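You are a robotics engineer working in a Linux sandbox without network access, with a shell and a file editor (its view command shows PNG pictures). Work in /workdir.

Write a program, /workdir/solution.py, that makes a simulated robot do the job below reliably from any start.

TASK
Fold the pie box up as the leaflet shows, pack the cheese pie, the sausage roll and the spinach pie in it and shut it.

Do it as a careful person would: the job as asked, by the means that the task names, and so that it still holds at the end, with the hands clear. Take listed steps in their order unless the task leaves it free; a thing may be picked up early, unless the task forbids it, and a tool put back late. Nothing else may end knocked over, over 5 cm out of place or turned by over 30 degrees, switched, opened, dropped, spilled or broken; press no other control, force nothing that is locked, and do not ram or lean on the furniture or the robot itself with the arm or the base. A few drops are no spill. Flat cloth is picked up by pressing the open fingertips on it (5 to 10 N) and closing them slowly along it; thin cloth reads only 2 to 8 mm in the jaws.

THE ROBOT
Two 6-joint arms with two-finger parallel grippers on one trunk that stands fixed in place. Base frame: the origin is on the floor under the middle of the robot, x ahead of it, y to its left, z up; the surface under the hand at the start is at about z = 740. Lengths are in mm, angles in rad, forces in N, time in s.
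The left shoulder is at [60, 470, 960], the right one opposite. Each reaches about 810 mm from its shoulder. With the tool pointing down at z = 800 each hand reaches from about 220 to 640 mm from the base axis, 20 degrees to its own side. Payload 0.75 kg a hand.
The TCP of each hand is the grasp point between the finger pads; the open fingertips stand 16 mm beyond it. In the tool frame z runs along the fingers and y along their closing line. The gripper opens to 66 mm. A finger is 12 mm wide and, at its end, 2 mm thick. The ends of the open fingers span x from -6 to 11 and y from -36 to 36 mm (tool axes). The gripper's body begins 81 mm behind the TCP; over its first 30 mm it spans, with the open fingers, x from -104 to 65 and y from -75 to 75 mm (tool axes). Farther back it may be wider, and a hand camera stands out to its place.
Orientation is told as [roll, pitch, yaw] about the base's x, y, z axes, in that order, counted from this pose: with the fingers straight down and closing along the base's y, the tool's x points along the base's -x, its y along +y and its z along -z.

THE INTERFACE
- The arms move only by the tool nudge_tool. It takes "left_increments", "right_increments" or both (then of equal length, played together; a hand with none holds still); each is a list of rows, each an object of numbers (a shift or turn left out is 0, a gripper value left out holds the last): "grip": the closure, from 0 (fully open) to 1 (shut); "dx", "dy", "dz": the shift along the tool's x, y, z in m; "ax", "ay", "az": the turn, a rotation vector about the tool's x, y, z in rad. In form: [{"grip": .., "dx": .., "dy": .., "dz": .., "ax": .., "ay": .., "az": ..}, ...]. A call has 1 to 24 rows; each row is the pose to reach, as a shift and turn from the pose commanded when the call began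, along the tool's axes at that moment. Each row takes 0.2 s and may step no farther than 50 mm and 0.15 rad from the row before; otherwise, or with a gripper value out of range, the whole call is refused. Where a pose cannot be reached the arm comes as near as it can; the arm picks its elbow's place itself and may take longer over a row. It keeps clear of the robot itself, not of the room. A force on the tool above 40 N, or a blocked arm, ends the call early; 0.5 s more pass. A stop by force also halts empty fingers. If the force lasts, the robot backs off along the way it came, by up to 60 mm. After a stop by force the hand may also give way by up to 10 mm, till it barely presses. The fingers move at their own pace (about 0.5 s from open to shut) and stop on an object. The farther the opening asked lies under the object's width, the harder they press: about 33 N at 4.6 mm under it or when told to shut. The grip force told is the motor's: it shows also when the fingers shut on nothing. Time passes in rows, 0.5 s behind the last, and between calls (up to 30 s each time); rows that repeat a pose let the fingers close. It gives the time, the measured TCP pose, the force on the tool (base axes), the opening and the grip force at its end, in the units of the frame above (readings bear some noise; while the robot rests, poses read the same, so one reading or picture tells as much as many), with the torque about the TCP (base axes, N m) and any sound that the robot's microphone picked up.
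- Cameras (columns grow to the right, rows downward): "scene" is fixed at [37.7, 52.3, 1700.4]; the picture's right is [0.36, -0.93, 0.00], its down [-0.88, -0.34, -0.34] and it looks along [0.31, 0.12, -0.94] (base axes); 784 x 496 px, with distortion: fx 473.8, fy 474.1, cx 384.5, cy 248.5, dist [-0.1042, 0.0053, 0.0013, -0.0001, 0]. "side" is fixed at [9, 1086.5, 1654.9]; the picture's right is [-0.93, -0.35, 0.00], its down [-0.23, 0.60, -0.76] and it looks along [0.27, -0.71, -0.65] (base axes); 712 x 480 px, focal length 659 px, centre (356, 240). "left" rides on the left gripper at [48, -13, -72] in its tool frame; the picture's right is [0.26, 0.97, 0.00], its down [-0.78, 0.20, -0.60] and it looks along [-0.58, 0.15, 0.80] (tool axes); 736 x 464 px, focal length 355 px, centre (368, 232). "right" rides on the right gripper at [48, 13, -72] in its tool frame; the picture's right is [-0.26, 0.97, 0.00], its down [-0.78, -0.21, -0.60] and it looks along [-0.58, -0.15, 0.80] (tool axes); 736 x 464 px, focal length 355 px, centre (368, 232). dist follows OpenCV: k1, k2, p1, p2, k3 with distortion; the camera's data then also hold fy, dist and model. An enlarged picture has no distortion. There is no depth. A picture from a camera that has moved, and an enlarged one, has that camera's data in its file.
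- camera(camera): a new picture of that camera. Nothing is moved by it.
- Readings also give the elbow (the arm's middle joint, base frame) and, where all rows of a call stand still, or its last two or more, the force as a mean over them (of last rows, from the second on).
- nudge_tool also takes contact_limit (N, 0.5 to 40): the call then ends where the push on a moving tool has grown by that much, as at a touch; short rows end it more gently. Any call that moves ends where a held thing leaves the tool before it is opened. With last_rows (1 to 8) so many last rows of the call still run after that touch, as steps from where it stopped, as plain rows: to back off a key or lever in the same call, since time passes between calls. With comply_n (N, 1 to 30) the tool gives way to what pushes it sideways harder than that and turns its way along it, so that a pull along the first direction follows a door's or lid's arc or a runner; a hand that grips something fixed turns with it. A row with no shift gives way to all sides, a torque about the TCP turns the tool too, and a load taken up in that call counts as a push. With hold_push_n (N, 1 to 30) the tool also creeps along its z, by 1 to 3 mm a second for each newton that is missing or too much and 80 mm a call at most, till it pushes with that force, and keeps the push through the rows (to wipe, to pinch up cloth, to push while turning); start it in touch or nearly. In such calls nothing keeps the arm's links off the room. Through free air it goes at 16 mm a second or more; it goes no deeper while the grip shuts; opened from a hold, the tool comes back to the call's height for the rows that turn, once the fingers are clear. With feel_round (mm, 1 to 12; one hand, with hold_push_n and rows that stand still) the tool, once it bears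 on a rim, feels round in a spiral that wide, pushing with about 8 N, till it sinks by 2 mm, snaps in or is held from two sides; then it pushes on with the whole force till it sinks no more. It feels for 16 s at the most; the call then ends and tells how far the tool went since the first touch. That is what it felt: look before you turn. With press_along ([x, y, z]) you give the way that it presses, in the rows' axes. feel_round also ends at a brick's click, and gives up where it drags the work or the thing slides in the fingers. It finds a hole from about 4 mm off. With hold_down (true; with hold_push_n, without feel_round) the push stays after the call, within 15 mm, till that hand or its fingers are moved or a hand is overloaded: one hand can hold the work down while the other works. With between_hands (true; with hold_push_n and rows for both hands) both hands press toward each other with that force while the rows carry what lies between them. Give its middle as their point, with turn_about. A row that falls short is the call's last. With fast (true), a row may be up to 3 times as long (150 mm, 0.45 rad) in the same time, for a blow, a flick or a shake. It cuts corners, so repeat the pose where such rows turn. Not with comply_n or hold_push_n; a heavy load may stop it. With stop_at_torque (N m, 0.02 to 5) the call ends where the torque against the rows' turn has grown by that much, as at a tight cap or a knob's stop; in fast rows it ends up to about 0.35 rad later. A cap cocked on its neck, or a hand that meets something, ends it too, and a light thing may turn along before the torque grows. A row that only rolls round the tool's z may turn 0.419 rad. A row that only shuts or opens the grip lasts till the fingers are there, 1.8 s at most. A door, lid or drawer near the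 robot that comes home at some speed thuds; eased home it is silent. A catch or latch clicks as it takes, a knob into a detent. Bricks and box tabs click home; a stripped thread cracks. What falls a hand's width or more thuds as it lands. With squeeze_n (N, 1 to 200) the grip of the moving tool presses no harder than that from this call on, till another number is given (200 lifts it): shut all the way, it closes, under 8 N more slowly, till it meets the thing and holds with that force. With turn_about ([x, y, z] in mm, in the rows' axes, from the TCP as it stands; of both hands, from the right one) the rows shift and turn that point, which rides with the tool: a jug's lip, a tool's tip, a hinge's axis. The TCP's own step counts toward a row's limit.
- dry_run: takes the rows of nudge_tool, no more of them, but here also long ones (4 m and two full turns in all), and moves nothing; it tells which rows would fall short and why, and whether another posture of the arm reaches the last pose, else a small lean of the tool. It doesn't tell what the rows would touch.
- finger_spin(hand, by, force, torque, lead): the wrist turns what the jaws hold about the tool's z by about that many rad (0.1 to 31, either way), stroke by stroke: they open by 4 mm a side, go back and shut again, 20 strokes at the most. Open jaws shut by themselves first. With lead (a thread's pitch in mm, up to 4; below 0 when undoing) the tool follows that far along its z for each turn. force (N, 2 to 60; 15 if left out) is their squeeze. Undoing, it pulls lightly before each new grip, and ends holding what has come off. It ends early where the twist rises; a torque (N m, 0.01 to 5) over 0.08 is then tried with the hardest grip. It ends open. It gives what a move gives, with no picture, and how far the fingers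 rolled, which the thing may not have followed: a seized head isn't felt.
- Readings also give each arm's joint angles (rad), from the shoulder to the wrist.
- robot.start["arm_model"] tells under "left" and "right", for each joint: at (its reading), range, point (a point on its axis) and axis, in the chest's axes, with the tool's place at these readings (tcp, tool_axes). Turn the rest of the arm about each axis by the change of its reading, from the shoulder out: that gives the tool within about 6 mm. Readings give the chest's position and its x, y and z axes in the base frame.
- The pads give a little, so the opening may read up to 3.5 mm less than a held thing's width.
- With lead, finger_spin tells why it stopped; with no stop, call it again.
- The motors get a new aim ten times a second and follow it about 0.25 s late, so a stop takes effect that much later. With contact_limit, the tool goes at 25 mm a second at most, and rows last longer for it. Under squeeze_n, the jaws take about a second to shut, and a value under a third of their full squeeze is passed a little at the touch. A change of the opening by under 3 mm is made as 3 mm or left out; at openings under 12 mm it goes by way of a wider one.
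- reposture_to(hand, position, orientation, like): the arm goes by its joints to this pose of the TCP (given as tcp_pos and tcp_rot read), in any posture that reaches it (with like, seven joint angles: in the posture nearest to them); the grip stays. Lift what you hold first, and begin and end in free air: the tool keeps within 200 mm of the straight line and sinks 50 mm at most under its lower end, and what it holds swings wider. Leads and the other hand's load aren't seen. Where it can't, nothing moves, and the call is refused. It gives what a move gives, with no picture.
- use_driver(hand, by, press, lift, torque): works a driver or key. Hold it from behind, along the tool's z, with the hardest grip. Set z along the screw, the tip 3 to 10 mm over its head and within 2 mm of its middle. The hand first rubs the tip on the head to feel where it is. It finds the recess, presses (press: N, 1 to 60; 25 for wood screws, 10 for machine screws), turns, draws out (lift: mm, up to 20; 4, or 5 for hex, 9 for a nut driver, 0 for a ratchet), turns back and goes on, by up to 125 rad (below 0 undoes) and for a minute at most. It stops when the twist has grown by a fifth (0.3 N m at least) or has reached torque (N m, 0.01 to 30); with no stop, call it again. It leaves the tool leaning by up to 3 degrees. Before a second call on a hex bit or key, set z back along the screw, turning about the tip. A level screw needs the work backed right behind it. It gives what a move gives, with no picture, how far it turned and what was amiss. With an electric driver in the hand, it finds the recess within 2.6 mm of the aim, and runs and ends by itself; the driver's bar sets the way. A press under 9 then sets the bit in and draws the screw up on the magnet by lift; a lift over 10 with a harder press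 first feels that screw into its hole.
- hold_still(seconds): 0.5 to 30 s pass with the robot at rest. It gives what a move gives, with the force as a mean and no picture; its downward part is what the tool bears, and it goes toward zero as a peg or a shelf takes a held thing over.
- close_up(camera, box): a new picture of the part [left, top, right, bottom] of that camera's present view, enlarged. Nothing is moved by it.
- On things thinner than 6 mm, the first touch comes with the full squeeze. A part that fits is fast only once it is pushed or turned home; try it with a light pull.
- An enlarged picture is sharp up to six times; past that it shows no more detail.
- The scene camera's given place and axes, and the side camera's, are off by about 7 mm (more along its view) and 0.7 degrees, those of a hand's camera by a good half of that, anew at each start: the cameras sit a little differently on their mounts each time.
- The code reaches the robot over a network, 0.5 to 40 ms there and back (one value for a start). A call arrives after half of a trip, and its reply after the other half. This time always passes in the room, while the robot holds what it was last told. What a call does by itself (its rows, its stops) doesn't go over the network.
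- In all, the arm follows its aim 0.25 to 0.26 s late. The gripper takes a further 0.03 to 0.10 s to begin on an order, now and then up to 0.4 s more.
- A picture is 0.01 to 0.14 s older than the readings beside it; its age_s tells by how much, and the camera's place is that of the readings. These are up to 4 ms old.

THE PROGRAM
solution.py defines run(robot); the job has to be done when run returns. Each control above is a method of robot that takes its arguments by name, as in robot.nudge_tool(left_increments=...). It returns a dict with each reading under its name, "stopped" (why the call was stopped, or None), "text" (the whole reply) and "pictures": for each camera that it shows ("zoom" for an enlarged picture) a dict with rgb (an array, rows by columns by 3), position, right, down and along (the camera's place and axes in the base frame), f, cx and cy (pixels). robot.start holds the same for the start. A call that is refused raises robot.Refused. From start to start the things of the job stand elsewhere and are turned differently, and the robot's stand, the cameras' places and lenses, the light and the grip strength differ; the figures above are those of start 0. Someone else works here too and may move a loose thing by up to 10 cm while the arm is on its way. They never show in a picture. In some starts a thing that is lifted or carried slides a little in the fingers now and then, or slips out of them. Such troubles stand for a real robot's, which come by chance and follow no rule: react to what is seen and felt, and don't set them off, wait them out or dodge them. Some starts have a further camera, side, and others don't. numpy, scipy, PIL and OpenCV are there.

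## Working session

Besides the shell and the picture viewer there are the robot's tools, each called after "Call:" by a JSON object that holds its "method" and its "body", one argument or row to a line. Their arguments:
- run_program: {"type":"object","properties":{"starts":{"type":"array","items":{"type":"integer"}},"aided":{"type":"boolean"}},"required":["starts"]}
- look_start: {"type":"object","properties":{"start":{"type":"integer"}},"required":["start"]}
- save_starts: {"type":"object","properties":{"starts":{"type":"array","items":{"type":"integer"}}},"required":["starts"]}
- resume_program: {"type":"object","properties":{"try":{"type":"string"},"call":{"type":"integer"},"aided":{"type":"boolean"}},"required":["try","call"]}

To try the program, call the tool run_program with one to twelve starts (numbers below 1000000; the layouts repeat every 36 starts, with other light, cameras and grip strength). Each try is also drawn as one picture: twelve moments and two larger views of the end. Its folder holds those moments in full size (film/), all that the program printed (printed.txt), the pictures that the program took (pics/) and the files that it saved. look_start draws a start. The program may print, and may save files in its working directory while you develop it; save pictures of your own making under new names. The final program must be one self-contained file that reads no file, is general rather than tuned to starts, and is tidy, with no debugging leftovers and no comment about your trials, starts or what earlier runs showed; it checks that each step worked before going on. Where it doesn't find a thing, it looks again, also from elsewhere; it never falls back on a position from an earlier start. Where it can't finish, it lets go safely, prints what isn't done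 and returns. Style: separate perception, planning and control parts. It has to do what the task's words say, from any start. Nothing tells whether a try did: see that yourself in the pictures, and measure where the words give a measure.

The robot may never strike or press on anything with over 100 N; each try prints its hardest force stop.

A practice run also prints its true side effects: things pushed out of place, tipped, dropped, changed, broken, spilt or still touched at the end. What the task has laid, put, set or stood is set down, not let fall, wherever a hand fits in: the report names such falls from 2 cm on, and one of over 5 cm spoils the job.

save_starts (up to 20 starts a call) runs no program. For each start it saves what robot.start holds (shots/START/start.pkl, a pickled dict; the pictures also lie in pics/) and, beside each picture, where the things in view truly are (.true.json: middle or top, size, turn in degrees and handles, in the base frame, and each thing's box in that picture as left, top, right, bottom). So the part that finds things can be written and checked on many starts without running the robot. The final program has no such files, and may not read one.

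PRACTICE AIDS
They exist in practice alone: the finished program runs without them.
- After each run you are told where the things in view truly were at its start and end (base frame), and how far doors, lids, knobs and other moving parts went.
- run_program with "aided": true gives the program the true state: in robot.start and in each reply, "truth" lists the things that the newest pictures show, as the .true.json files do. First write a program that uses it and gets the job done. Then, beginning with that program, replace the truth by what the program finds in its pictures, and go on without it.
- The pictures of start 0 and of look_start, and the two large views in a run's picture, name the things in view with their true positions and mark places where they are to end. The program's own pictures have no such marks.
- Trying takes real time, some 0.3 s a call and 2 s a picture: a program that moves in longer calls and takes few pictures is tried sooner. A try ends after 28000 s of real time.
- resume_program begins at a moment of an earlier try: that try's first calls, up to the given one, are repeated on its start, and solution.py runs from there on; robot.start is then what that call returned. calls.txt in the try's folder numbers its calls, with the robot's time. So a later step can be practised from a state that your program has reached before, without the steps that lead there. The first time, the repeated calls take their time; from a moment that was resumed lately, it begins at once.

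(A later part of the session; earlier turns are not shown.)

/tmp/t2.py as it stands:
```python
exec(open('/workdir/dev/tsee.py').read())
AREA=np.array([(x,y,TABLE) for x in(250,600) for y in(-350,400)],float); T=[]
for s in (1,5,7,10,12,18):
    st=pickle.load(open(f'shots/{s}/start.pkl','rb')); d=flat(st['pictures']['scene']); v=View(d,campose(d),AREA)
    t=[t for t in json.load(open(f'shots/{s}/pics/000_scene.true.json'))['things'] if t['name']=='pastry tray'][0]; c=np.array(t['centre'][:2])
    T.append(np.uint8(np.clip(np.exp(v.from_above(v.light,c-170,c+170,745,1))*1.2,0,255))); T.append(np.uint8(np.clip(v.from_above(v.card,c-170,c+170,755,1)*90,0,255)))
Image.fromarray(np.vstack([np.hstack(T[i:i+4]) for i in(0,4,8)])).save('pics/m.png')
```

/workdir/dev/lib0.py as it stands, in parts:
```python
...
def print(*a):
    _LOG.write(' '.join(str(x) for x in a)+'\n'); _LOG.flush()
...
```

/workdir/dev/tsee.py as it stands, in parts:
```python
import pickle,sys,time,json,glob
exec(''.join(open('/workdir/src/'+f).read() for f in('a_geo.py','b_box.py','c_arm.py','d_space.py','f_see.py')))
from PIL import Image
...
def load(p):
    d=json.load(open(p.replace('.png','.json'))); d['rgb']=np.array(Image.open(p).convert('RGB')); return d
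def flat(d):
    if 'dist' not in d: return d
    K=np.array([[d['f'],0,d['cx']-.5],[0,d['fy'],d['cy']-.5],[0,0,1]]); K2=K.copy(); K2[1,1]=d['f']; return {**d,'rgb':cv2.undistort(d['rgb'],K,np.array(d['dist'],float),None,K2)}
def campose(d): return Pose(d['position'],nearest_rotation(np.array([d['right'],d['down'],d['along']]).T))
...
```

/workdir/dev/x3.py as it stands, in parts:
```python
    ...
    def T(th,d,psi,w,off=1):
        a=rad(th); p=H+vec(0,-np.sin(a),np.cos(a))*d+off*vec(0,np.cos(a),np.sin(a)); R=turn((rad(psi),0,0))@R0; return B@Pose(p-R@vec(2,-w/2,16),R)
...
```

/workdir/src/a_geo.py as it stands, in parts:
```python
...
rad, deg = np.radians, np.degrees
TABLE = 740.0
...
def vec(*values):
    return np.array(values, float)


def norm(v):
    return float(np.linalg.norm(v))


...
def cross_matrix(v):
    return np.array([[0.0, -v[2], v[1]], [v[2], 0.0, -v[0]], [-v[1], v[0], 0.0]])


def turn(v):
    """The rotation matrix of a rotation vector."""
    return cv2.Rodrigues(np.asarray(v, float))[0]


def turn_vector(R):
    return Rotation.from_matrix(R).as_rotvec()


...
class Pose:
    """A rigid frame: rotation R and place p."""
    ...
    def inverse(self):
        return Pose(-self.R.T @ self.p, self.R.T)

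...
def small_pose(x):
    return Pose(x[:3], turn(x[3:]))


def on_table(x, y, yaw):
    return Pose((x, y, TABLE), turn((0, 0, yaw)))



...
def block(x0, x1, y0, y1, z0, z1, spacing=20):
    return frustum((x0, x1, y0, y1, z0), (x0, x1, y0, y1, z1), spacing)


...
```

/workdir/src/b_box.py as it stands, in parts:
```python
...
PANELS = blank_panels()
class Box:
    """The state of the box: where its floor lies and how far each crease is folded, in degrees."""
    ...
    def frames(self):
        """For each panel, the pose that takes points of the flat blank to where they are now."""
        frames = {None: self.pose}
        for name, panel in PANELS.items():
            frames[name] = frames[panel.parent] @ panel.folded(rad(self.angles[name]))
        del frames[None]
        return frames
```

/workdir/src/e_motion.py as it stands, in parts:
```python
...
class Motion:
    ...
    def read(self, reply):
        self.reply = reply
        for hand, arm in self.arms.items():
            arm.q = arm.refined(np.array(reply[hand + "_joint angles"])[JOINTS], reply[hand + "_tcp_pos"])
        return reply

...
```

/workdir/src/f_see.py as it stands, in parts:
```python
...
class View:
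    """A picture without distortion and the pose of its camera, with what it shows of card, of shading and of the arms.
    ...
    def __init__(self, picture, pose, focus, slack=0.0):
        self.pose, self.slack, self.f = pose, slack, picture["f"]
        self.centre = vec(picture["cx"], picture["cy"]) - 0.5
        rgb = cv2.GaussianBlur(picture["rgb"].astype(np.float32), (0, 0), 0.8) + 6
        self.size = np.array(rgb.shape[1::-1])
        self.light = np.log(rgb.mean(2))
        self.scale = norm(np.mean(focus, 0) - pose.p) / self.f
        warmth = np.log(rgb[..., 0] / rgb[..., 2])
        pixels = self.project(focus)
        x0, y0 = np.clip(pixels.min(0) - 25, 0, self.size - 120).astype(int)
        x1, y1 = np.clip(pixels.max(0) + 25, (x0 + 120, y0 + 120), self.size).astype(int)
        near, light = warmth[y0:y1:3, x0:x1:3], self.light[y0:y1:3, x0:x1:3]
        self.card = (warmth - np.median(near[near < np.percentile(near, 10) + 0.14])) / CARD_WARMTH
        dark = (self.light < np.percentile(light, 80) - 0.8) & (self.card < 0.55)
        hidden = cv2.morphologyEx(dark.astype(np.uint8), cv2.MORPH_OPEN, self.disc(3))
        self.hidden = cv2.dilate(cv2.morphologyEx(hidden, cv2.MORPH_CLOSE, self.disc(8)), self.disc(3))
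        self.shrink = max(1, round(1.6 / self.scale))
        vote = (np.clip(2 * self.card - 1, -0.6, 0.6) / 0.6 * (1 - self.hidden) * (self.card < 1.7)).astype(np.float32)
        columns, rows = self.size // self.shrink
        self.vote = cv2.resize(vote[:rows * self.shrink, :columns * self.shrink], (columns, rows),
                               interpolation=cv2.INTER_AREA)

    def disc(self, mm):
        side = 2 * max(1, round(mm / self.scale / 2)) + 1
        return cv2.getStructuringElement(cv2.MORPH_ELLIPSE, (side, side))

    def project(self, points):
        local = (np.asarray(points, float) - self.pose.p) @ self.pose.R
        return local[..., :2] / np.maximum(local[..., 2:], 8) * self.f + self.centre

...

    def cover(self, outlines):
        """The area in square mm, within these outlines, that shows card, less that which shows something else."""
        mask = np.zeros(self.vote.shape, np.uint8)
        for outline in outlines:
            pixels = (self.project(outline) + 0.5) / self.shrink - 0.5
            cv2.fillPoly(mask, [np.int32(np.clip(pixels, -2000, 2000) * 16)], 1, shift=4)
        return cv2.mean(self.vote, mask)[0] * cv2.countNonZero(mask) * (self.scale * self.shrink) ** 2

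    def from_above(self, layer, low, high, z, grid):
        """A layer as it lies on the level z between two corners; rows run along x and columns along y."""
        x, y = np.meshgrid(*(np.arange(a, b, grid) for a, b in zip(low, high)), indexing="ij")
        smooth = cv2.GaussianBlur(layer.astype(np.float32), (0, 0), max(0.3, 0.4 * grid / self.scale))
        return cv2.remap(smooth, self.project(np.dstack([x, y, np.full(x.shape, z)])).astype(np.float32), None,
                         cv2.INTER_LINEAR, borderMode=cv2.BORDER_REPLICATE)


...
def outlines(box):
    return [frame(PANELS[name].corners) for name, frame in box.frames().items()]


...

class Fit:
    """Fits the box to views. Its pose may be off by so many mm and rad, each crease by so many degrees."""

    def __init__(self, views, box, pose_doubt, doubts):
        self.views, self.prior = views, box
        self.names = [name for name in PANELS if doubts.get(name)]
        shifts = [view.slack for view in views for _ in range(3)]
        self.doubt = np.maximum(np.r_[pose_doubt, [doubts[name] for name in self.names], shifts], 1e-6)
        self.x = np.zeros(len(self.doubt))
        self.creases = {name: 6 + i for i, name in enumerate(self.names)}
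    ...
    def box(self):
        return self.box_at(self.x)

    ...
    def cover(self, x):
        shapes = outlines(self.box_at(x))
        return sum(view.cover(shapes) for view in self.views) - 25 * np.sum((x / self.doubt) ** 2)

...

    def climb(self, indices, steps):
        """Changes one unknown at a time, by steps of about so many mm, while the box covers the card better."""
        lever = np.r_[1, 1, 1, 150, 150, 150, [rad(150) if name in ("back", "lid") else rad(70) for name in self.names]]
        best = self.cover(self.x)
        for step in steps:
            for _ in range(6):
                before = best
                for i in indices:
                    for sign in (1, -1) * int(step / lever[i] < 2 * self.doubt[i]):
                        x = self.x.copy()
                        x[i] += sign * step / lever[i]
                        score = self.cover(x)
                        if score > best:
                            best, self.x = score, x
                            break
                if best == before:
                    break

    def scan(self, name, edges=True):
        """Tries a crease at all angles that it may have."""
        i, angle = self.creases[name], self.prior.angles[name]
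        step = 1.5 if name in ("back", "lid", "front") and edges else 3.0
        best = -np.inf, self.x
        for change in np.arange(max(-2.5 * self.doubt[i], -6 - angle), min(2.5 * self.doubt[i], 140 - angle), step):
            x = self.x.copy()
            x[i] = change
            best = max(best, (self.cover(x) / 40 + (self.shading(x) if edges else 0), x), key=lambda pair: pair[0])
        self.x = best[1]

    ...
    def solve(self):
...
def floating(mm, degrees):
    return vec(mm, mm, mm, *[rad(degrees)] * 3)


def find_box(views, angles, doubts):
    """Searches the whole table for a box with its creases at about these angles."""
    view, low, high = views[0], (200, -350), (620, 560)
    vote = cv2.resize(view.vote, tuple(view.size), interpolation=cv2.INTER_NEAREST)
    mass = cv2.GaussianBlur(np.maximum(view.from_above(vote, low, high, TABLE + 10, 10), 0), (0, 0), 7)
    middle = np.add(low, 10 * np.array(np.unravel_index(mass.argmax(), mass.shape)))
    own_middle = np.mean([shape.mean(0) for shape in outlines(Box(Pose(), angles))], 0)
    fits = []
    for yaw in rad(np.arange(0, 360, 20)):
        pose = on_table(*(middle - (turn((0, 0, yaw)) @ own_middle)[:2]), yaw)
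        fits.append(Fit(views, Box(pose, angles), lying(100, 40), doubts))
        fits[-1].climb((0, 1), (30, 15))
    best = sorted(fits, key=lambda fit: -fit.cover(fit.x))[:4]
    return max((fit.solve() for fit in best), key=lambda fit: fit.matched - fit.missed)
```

View /workdir/pics/m.png

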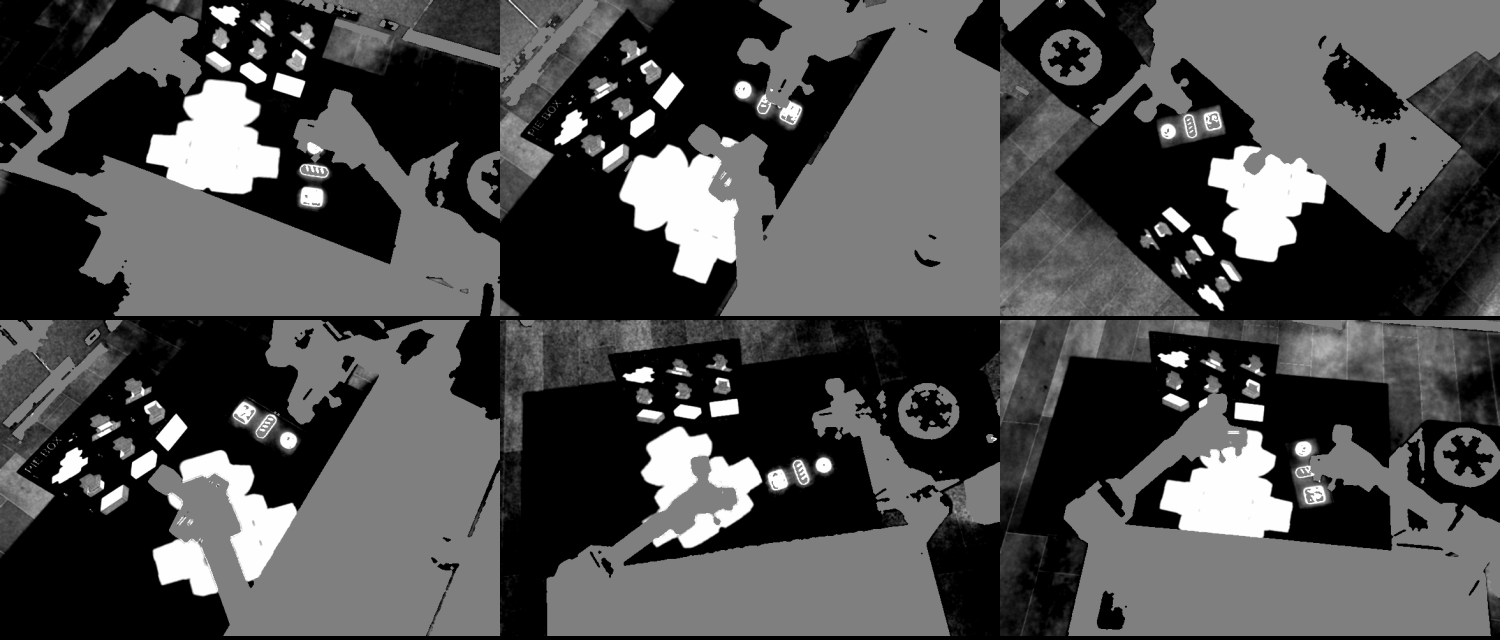

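```bash
cd /workdir && head -c 200 dev/trays.json; sed -i "s/^    t=\[t for.*/    tj=json.load(open('dev\/trays.json')); c=np.array((tj[s] if isinstance(tj,list) else tj[str(s)])[:2],float)/" /tmp/t2.py && python3 /tmp/t2.py
```

```text
[[388.0, -57.0, -78.0], [455.0, -255.0, 54.0], [382.0, -193.0, -175.0], [381.0, -159.0, -163.0], [408.0, -161.0, -85.0], [363.0, -197.0, -124.0], [455.0, -234.0, 106.0], [408.0, -107.0, 88.0], [514.0,
```

View /workdir/pics/m.png

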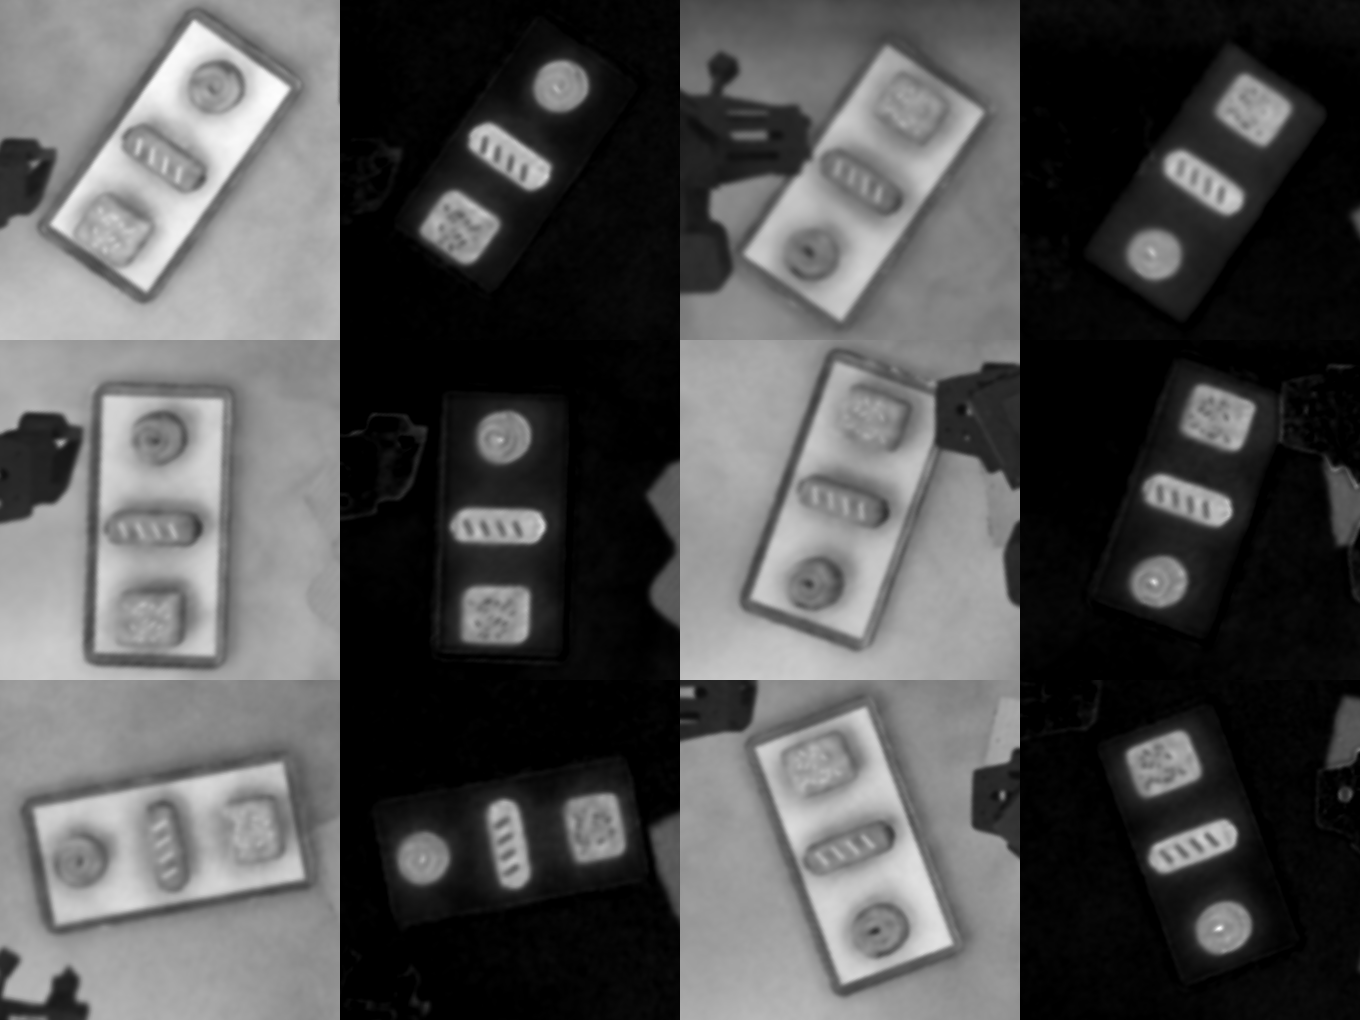

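```bash
cd /workdir && python3 - <<'E'
s=open('src/f_see.py').read()
s=s.replace('''        vote = (np.clip(2 * self.card - 1, -0.6, 0.6) / 0.6 * (1 - self.hidden) * (self.card < 1.7)).astype(np.float32)
        columns, rows = self.size // self.shrink
        self.vote = cv2.resize(vote[:rows * self.shrink, :columns * self.shrink], (columns, rows),
                               interpolation=cv2.INTER_AREA)
''','''        self.vote = np.clip((self.card - 0.5) / 0.3, -1, 1) * (1 - self.hidden) * (self.card < 1.7)
        self.coarse_vote = self.shrunk(self.vote)

    def shrunk(self, layer):
        columns, rows = self.size // self.shrink
        part = layer[:rows * self.shrink, :columns * self.shrink].astype(np.float32)
        return cv2.resize(part, (columns, rows), interpolation=cv2.INTER_AREA)
''')
s=s.replace('''    def cover(self, outlines):
        """The area in square mm, within these outlines, that shows card, less that which shows something else."""
        mask = np.zeros(self.vote.shape, np.uint8)
        for outline in outlines:
            pixels = (self.project(outline) + 0.5) / self.shrink - 0.5
            cv2.fillPoly(mask, [np.int32(np.clip(pixels, -2000, 2000) * 16)], 1, shift=4)
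        return cv2.mean(self.vote, mask)[0] * cv2.countNonZero(mask) * (self.scale * self.shrink) ** 2
''','''    def mask(self, shapes, shrink=1):
        """Where the convex hulls of these sets of points lie in the picture."""
        mask = np.zeros(self.size[::-1] // shrink, np.uint8)
        for shape in shapes:
            pixels = np.clip((self.project(shape) + 0.5) / shrink - 0.5, -2000, 2000)
            cv2.fillConvexPoly(mask, cv2.convexHull(np.int32(pixels * 16)), 1, shift=4)
        return mask

    def cover(self, shapes, votes):
        """The sum of a shrunk layer over these shapes, in square mm."""
        mask = self.mask(shapes, self.shrink)
        return cv2.mean(votes, mask)[0] * cv2.countNonZero(mask) * (self.scale * self.shrink) ** 2
''')
s=s.replace("view.cover(shapes) for","view.cover(shapes, view.coarse_vote) for")
s=s.replace('''    vote = cv2.resize(view.vote, tuple(view.size), interpolation=cv2.INTER_NEAREST)
''','').replace("view.from_above(vote,","view.from_above(view.vote,")
a=s.index('    def climb(self'); b=s.index('    def scan(self')
s=s[:a]+'''    def climb(self, indices, steps):
        lever = np.r_[1, 1, 1, 150, 150, 150, [rad(150) if name in ("back", "lid") else rad(70) for name in self.names]]
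        for step in steps:
            self.x = climb(self.cover, self.x, {i: step / lever[i] for i in indices if step / lever[i] < 2 * self.doubt[i]})

'''+s[b:]
s=s.replace('''class Fit:
''','''def climb(score, x, strides):
    """Changes one unknown at a time by its stride, for as long as the score grows."""
    best = score(x)
    for _ in range(8):
        before = best
        for i, stride in strides.items():
            for change in (stride, -stride):
                trial = x + change * np.eye(len(x))[i]
                value = score(trial)
                if value > best:
                    best, x = value, trial
                    break
        if best == before:
            break
    return x


class Fit:
''')
open('src/f_see.py','w').write(s)
E
cat > src/g_find.py <<'E'


TRAY_SIZE = vec(140, 280)
LEAFLET_WIDTH = 420
LEAFLET_LEAN = rad(24)
SEARCHED = vec(170, -600), vec(720, 400)


def find_leaflet(view):
    """The middle of the leaflet's foot: the nearest long straight line across the back of the table."""
    low, high, grid = vec(530, -400), vec(820, 650), 2.0
    light = view.from_above(view.light, low, high, TABLE, grid)
    open_table = cv2.erode(np.uint8(view.from_above(view.vote, low, high, TABLE, grid) < -0.7), np.ones((5, 5)))
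    along, across = (np.abs(cv2.Sobel(light, -1, *order)) / 8 for order in ((0, 1), (1, 0)))
    line = cv2.dilate(np.clip((along - 2 * across) / 0.025, 0, 1).astype(np.float32), np.ones((3, 1))) * open_table
    found = []
    for slope in np.tan(rad(np.arange(-12, 12.1, 0.75))):
        shear = vec(1, 0, 0, slope, 1, -slope * line.shape[1] / 2).reshape(2, 3)
        sheared = cv2.warpAffine(line, shear, line.shape[::-1], flags=cv2.INTER_LINEAR | cv2.WARP_INVERSE_MAP)
        support = cv2.blur(sheared, (int(LEAFLET_WIDTH / grid), 1), borderType=cv2.BORDER_CONSTANT)
        for row, column in enumerate(support.argmax(1)):
            place = low + grid * vec(row + slope * (column - line.shape[1] / 2), column)
            found.append((support[row, column], *place, -np.arctan(slope)))
    found = np.array(found)
    strong = found[found[:, 0] > max(0.4, 0.7 * found[:, 0].max())]
    if not len(strong):
        return None
    nearest = strong[strong[:, 1] < strong[:, 1].min() + 8]
    _, x, y, yaw = nearest[nearest[:, 0].argmax()]
    return on_table(x - 4, y, yaw)


def rounded(length, width, radius):
    """The outline of a rectangle with round corners."""
    angles = rad(np.arange(7.5, 360, 15))
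    directions = np.c_[np.cos(angles), np.sin(angles)]
    return np.sign(directions) * (vec(length, width) / 2 - radius) + radius * directions


def best_match(layer, low, grid, inner, outer, weights, yaws):
    """The score and the pose at which a pattern, with a weight within inner and one out to outer, suits a layer best."""
    half, best = int(np.linalg.norm(outer, axis=1).max() / grid) + 1, (-np.inf, None)
    padded = cv2.copyMakeBorder(layer.astype(np.float32), *[half] * 4, cv2.BORDER_CONSTANT)
    for yaw in rad(yaws):
        pattern = np.zeros((2 * half + 1, 2 * half + 1), np.float32)
        for outline, weight in zip((outer, inner), weights[::-1]):
            corners = (outline @ turn((0, 0, yaw))[:2, :2].T)[:, ::-1] / grid + half
            cv2.fillConvexPoly(pattern, np.int32(corners * 16), weight, shift=4)
        scores = cv2.matchTemplate(padded, pattern / np.abs(pattern).sum(), cv2.TM_CCORR)
        if scores.max() > best[0]:
            best = scores.max(), on_table(*(low + grid * np.array(np.unravel_index(scores.argmax(), scores.shape))), yaw)
    return best


def find_tray(view):
    """The tray's pose, by its dark rim."""
    grid = 3.0
    light = view.from_above(view.light, *SEARCHED, TABLE + 7, grid)
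    rim = np.clip(cv2.morphologyEx(light, cv2.MORPH_BLACKHAT, np.ones((7, 7))) / 0.2, 0, 1)
    score, pose = best_match(rim, SEARCHED[0], grid, rounded(*(TRAY_SIZE - 18), 2), rounded(*(TRAY_SIZE - 2), 6), (0, 1),
                             np.arange(0, 180, 2))
    return pose if score > 0.45 else None


class Pastry:
    """A kind of pastry: its length, width and height, and the radius of its corners."""

    def __init__(self, length, width, height, radius):
        self.length, self.width, self.height, self.radius = length, width, height, radius
        self.round = length == width
        rings = [(self.outline(-inset), z) for inset, z in ((2, 4), (0, 8), (0, height - 3), (5, height + 3))]
        self.points = np.vstack([np.c_[ring, np.full(len(ring), z)] for ring, z in rings])
        self.solid = block(-length / 2, length / 2, -width / 2, width / 2, 0, height + 4, 15)

    def outline(self, margin=0):
        return rounded(self.length + 2 * margin, self.width + 2 * margin, self.radius + margin)


PASTRIES = {"cheese pie": Pastry(64, 54, 21, 9), "spinach pie": Pastry(54, 54, 20, 27), "sausage roll": Pastry(87, 33, 22, 14)}


def crust(view, box):
    """From 1 where the view shows pastry to -1 where it doesn't; 0 where an arm or the box is in the way."""
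    warmth = cv2.morphologyEx(cv2.GaussianBlur(view.card, (0, 0), 0.6 / view.scale), cv2.MORPH_CLOSE, view.disc(6))
    eye, screens = view.pose.p, []
    for name, frame in box.frames().items():
        outside = frame.inverse()(eye)[2] < 0
        if name in ("lid", "tuck") or "wing" in name or outside and name.split()[-1] in ("front", "back", "outer"):
            screens.append(frame(PANELS[name].corners))
    level = 1.0 + 0.6 * cv2.dilate(view.mask(outlines(box)), view.disc(6))
    return np.clip((warmth - level) / 0.25, -1, 1) * (1 - view.hidden) * (1 - view.mask(screens))


def find_pastries(view, box, leaflet, names):
    """The poses of those named pastries that the view shows."""
    low, grid = SEARCHED[0], 2.5
    layer = view.from_above(crust(view, box), *SEARCHED, TABLE + 14, grid)
    x, y = low[:, None, None] + grid * np.indices(layer.shape)
    layer[leaflet.inverse()(np.dstack([x, y, np.full(x.shape, TABLE)]))[..., 0] > 0] = -1
    if layer.max() < 0.5:
        return {}
    rows, columns = np.nonzero(layer > 0.5)
    first = np.maximum([rows.min() - 12, columns.min() - 12], 0)
    layer, low = layer[first[0]:rows.max() + 12, first[1]:columns.max() + 12].copy(), low + grid * first
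    found = {}
    while len(found) < len(names):
        matches = {name: best_match(layer, low, grid, kind.outline(), kind.outline(9), (1, -1),
                                    [0] if kind.round else np.arange(0, 180, 6))
                   for name, kind in PASTRIES.items() if name in names and name not in found}
        name = max(matches, key=lambda name: matches[name][0])
        score, pose = matches[name]
        if score < 0.45:
            break
        found[name] = pose
        corners = (pose(np.c_[PASTRIES[name].outline(2), np.zeros(24)])[:, :2] - low)[:, ::-1] / grid
        cv2.fillConvexPoly(layer, np.int32(corners * 16), -1, shift=4)
    return found


def fit_pastry(view, box, name, pose):
    """The pastry's pose near the given one, and the share of its shape there that the view shows as pastry."""
    kind, votes = PASTRIES[name], view.shrunk(crust(view, box))

    def moved(x):
        return pose @ Pose((x[0], x[1], 0), turn((0, 0, x[2])))

    def score(x):
        return view.cover([moved(x)(kind.points)], votes) - 0.1 * (x[0] ** 2 + x[1] ** 2) - 100 * x[2] ** 2

    x = np.zeros(3)
    for step in (8, 4, 2, 1, 0.5):
        x = climb(score, x, {0: step, 1: step} if kind.round else {0: step, 1: step, 2: step / 30})
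    return moved(x), score(x) / max(view.cover([moved(x)(kind.points)], np.ones_like(votes)), 1000)


class Sighting:
    """Where one view puts the blank, and how sure that is, allowing for the play of what carries the camera."""

    def __init__(self, fit, play):
        self.camera, self.pose = fit.views[0].pose, fit.box.pose
        carried = np.eye(6)
        carried[:3, 3:] = -cross_matrix(self.pose.p - self.camera.p)
        carried *= play * vec(1, 1, 1, 0.005, 0.005, 0.005)
        self.whiten = np.linalg.inv(np.linalg.cholesky(fit.covariance[:6, :6] + carried @ carried.T))

    def error(self, camera, blank):
        """How ill it agrees with the camera and the blank being at these poses."""
        expected = self.camera @ camera.inverse() @ blank
        return self.whiten @ np.r_[expected.p - self.pose.p, turn_vector(expected.R @ self.pose.R.T)]


def calibrate(arms, overview, sightings):
    """Finds the joints' offsets and where the arms and the cameras truly sit, from views of the blank.

    sightings lists for each hand its posture, its camera's place on the tool and the Sighting. The arms are put right;
    the poses of the scene camera and of the blank are returned.
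    """
    arm_doubt = np.r_[rad([0.4, 0.4, 0.4, 2, 2, 2]), 3, 3, 3, [0.007] * 3, 2, 2, 2, [0.007] * 3]
    doubt = np.r_[30, 30, 0.1, 7, 7, 10, [0.012] * 3, arm_doubt, arm_doubt]
    start = on_table(*overview.pose.p[:2], Box(overview.pose).yaw)

    def apply(x):
        x = x * doubt
        for arm, own in zip(arms.values(), x[9:].reshape(2, -1)):
            shoulder = Pose(arm.shoulder)
            arm.offsets, arm.mount = own[:6], small_pose(own[6:12])
            arm.stand = shoulder @ small_pose(own[12:]) @ shoulder.inverse()
        return overview.camera @ small_pose(x[3:9]), start @ small_pose(vec(x[0], x[1], 0, 0, 0, x[2]))

    def errors(x):
        camera, blank = apply(x)
        return np.concatenate([x, overview.error(camera, blank)] + [
            sighting.error(arm.pose(q) @ lens @ arm.mount, blank)
            for hand, arm in arms.items() for q, lens, sighting in sightings[hand]])

    return apply(least_squares(errors, np.zeros(len(doubt)), loss="soft_l1", f_scale=2.5, ftol=1e-4).x)
E
sed -i "s/'f_see.py')/'f_see.py','g_find.py')/" dev/tsee.py
cat > /tmp/t.py <<'E'
exec(open('/workdir/dev/tsee.py').read())
AREA=np.array([(x,y,TABLE) for x in(250,600) for y in(-350,400)],float); TJ=json.load(open('dev/trays.json')); L=[]; T=[]
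for s in range(20):
    st=pickle.load(open(f'shots/{s}/start.pkl','rb')); tt=json.load(open(f'shots/{s}/pics/000_scene.true.json'))['things']; t=[t for t in tt if t['name']=='pie box'][0]
    d=flat(st['pictures']['scene']); v=View(d,campose(d),AREA); B=on_table(*t['centre'][:2],rad(t['yaw'])); g=Fit([v],Box(B),floating(15,1),{}).solve()
    v=View(d,B@g.box.pose.inverse()@campose(d),AREA); t0=time.time(); lf=find_leaflet(v); t1=time.time(); tr=find_tray(v); t2=time.time(); P=find_pastries(v,Box(B),lf or on_table(600,0,0),list(PASTRIES)); t3=time.time()
    f=lambda p:None if p is None else np.r_[p.p[:2],deg(Box(p).yaw)]
    o=[]
    for n,p in P.items():
        p,sc=fit_pastry(v,Box(B),n,p); tp=[t for t in tt if t['name']==n]
        o.append('%s%s%.2f'%(n[:2],np.r_[p.p[:2]-tp[0]['centre'][:2],(deg(Box(p).yaw)-tp[0]['yaw']+90)%180-90].round() if tp else '?',sc))
    print(s,f(lf),None if tr is None else ((f(tr)-TJ[s]+90)%180-90).round(),*o,'%.1f %.1f %.1f'%(t1-t0,t2-t1,t3-t2))
    L.append(None if lf is None else f(lf).tolist())
    im=np.uint8(np.clip(np.exp(v.from_above(v.light,(500,-300),(800,600),740,2.3))*1.2,0,255)); im=np.dstack([im]*3)
    if lf:
        for k in(-210,-100,0,100,210): p=lf((0,k,0)); cv2.circle(im,(int((p[1]+300)/2.3),int((p[0]-500)/2.3)),2,(255,0,0),-1)
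    T.append(im[::-1,::-1])
Image.fromarray(np.vstack([np.hstack(T[i:i+4]) for i in range(0,20,4)])).save('pics/m.png'); json.dump(L,open('dev/leaflets.json','w'))
E
python3 /tmp/t.py
```

```text
0 [620. 240.   0.] [1. 0. 0.] sa[-1. -1.  0.]0.84 ch[-0. -0.  0.]0.84 0.0 0.1 0.0
1 [669.1 166.   -1.5] [-6.  3.  0.] sa[-4.  0. -1.]0.89 ch[-4.  0.  2.]0.87 sp[ -0.   0. -54.]0.71 0.0 0.1 0.0
2 [620.1 120.    1.5] [-5. -2. -1.] ch[-1. -1. -3.]0.83 0.1 0.2 0.0
3 [669.8 214.   -3.7] [-1.  3. -1.] sp[ -2.   0. -17.]0.65 0.0 0.1 0.0
4 [656.1 126.   -6. ] [2. 2. 1.] sp[ 2. -0. 85.]0.73 ch[ 2. -3.  1.]0.82 sa[ 2. -2. -1.]0.51 0.0 0.1 0.0
5 [621.7 148.    0.8] [-1.  2.  0.] ch[0. 0. 2.]0.87 sa[-0. -0. -0.]0.90 sp[ -2.   0. -56.]0.68 0.0 0.1 0.0
6 [659.3 100.   -1.5] [-3.  3.  0.] sa[-0. -1.  2.]0.85 ch[ 1. -0.  2.]0.86 sp[ 1.  1. 74.]0.64 0.1 0.1 0.0
7 [616. 216.   0.] [-4.  5.  0.] ch[-3. -2. -2.]0.86 sa[-4.  0.  0.]0.89 sp[ -2.   4. -88.]0.65 0.0 0.1 0.0
8 [654.7  56.    2.3] [-5.  2.  0.] ch[-3. -2.  0.]0.81 sp[ -1.  -0. -78.]0.64 sa[-2. -2.  2.]0.60 0.0 0.1 0.0
9 [675.3 250.   -1.5] [ 0. -1. -1.] sp[ 2. -0. 29.]0.64 ch[ 1.  1. -1.]0.87 0.0 0.1 0.0
10 [645.1  32.   -3. ] [-5.  3. -1.] ch[-2. -1.  1.]0.84 sa[-3. -1.  1.]0.86 sp[ -4.  -2. -71.]0.67 0.0 0.1 0.0
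11 [667.7 254.   -0.8] [-4.  5.  2.] sp[ 0. -1. 70.]0.71 ch[ 1.  1. -0.]0.63 0.1 0.1 0.0
12 [666. 108.   0.] [-3. -1. -1.] ch[-0. -1.  1.]0.83 sa[-0. -1.  0.]0.85 sp[ -6.  -0. -11.]0.60 0.0 0.1 0.0
13 [667.3 226.   -0.8] [ 2.  2. -1.] sa[3. 0. 1.]0.83 ch[ 0.  0. -3.]0.79 sp[ 0. -2. 19.]0.63 0.0 0.1 0.0
14 [606.7 378.    3. ] [-4.  1.  0.] ch[-0.  0.  0.]0.85 sa[-1. -0.  3.]0.79 0.0 0.1 0.0
15 [670. 106.   0.] [-5.  6. -1.] ch[-1.  2. -1.]0.88 sa[-1.  1. -1.]0.93 sp[  0.   4. -73.]0.64 0.0 0.1 0.0
16 [612.8  68.   -5.2] [-7.  4. -1.] ch[-3. -0. -1.]0.89 sa[-3.  0. -1.]0.90 sp[ -2.  -1. -79.]0.78 0.1 0.2 0.0
17 [726.2 122.    3. ] [-2.  2.  1.] ch[2. 0. 0.]0.89 sa[3. 1. 0.]0.88 sp[  2.   2. -75.]0.72 0.1 0.1 0.1
18 [714.5 214.    2.3] [-1.  4.  0.] ch[ 0.  1. -2.]0.87 sa[ 1.  1. -0.]0.91 sp[ 1.  2. 70.]0.74 0.0 0.1 0.0
19 [586.8  20.   -8.2] [-3.  3.  1.] ch[-0.  0. -1.]0.86 sp[-1.  1. 75.]0.70 sa[1. 0. 1.]0.52 0.0 0.1 0.0
```

View /workdir/pics/m.png

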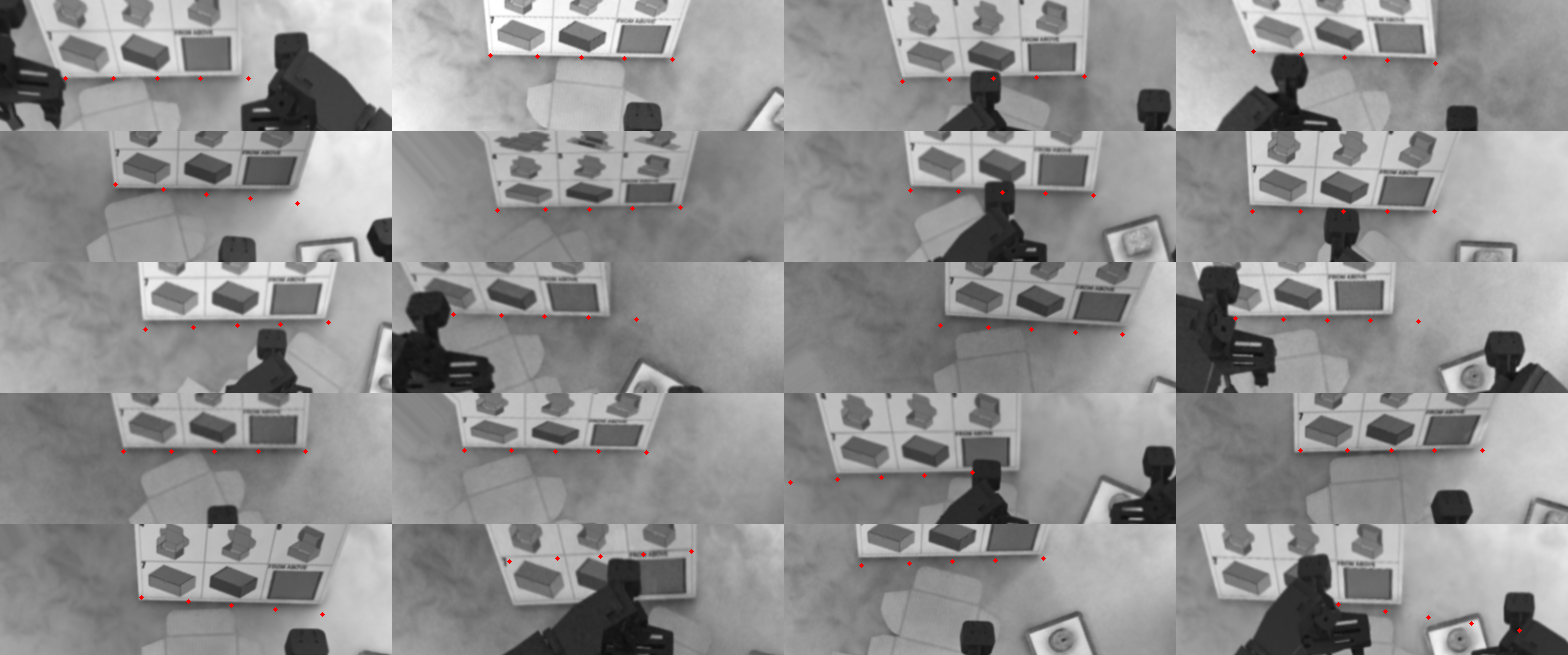

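```bash
cd /workdir && python3 - <<'E'
s=open('src/g_find.py').read()
a=s.index("    found = []\n    for slope"); b=s.index("def rounded")
s=s[:a]+'''    supports = {}
    for slope in np.tan(rad(np.arange(-12, 12.1, 0.5))):
        shear = vec(1, 0, 0, slope, 1, -slope * line.shape[1] / 2).reshape(2, 3)
        sheared = cv2.warpAffine(line, shear, line.shape[::-1], flags=cv2.INTER_LINEAR | cv2.WARP_INVERSE_MAP)
        supports[slope] = cv2.blur(sheared, (int(LEAFLET_WIDTH / grid), 1), borderType=cv2.BORDER_CONSTANT)
    slope = max(supports, key=lambda slope: np.sum(supports[slope].max(1) ** 4))
    strong = np.nonzero(supports[slope].max(1) > 0.5)[0]
    if not len(strong):
        return None
    row, column = strong[0] + 1, supports[slope][strong[0]:strong[0] + 8].sum(0).argmax()
    return on_table(*(low + grid * vec(row + slope * (column - line.shape[1] / 2), column)), -np.arctan(slope))


'''+s[b:]
open('src/g_find.py','w').write(s)
E
python3 /tmp/t.py | cut -d']' -f1 | tr '\n' ';'
```

```text
0 [616. 244.   0.;1 [665.1 168.   -1.5;2 [622.1 118.    0.5;3 [668.7 214.   -3. ;4 [652.1 130.   -1. ;5 [618. 150.   0.;6 [655.2 102.   -2. ;7 [609.5 224.   -2. ;8 [652.  74.   0.;9 [675.3 252.   -1.5;10 [649.5  32.   -4. ;11 [664. 254.   0.;12 [658.  120.   -0.5;13 [661.8 228.   -1. ;14 [605.6 378.    1. ;15 [664.1 120.    1. ;16 [606.7  74.   -1.5;17 [618.6 112.    2.5;18 [712. 236.   0.;19 [617.9 294.   -2. ;
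```

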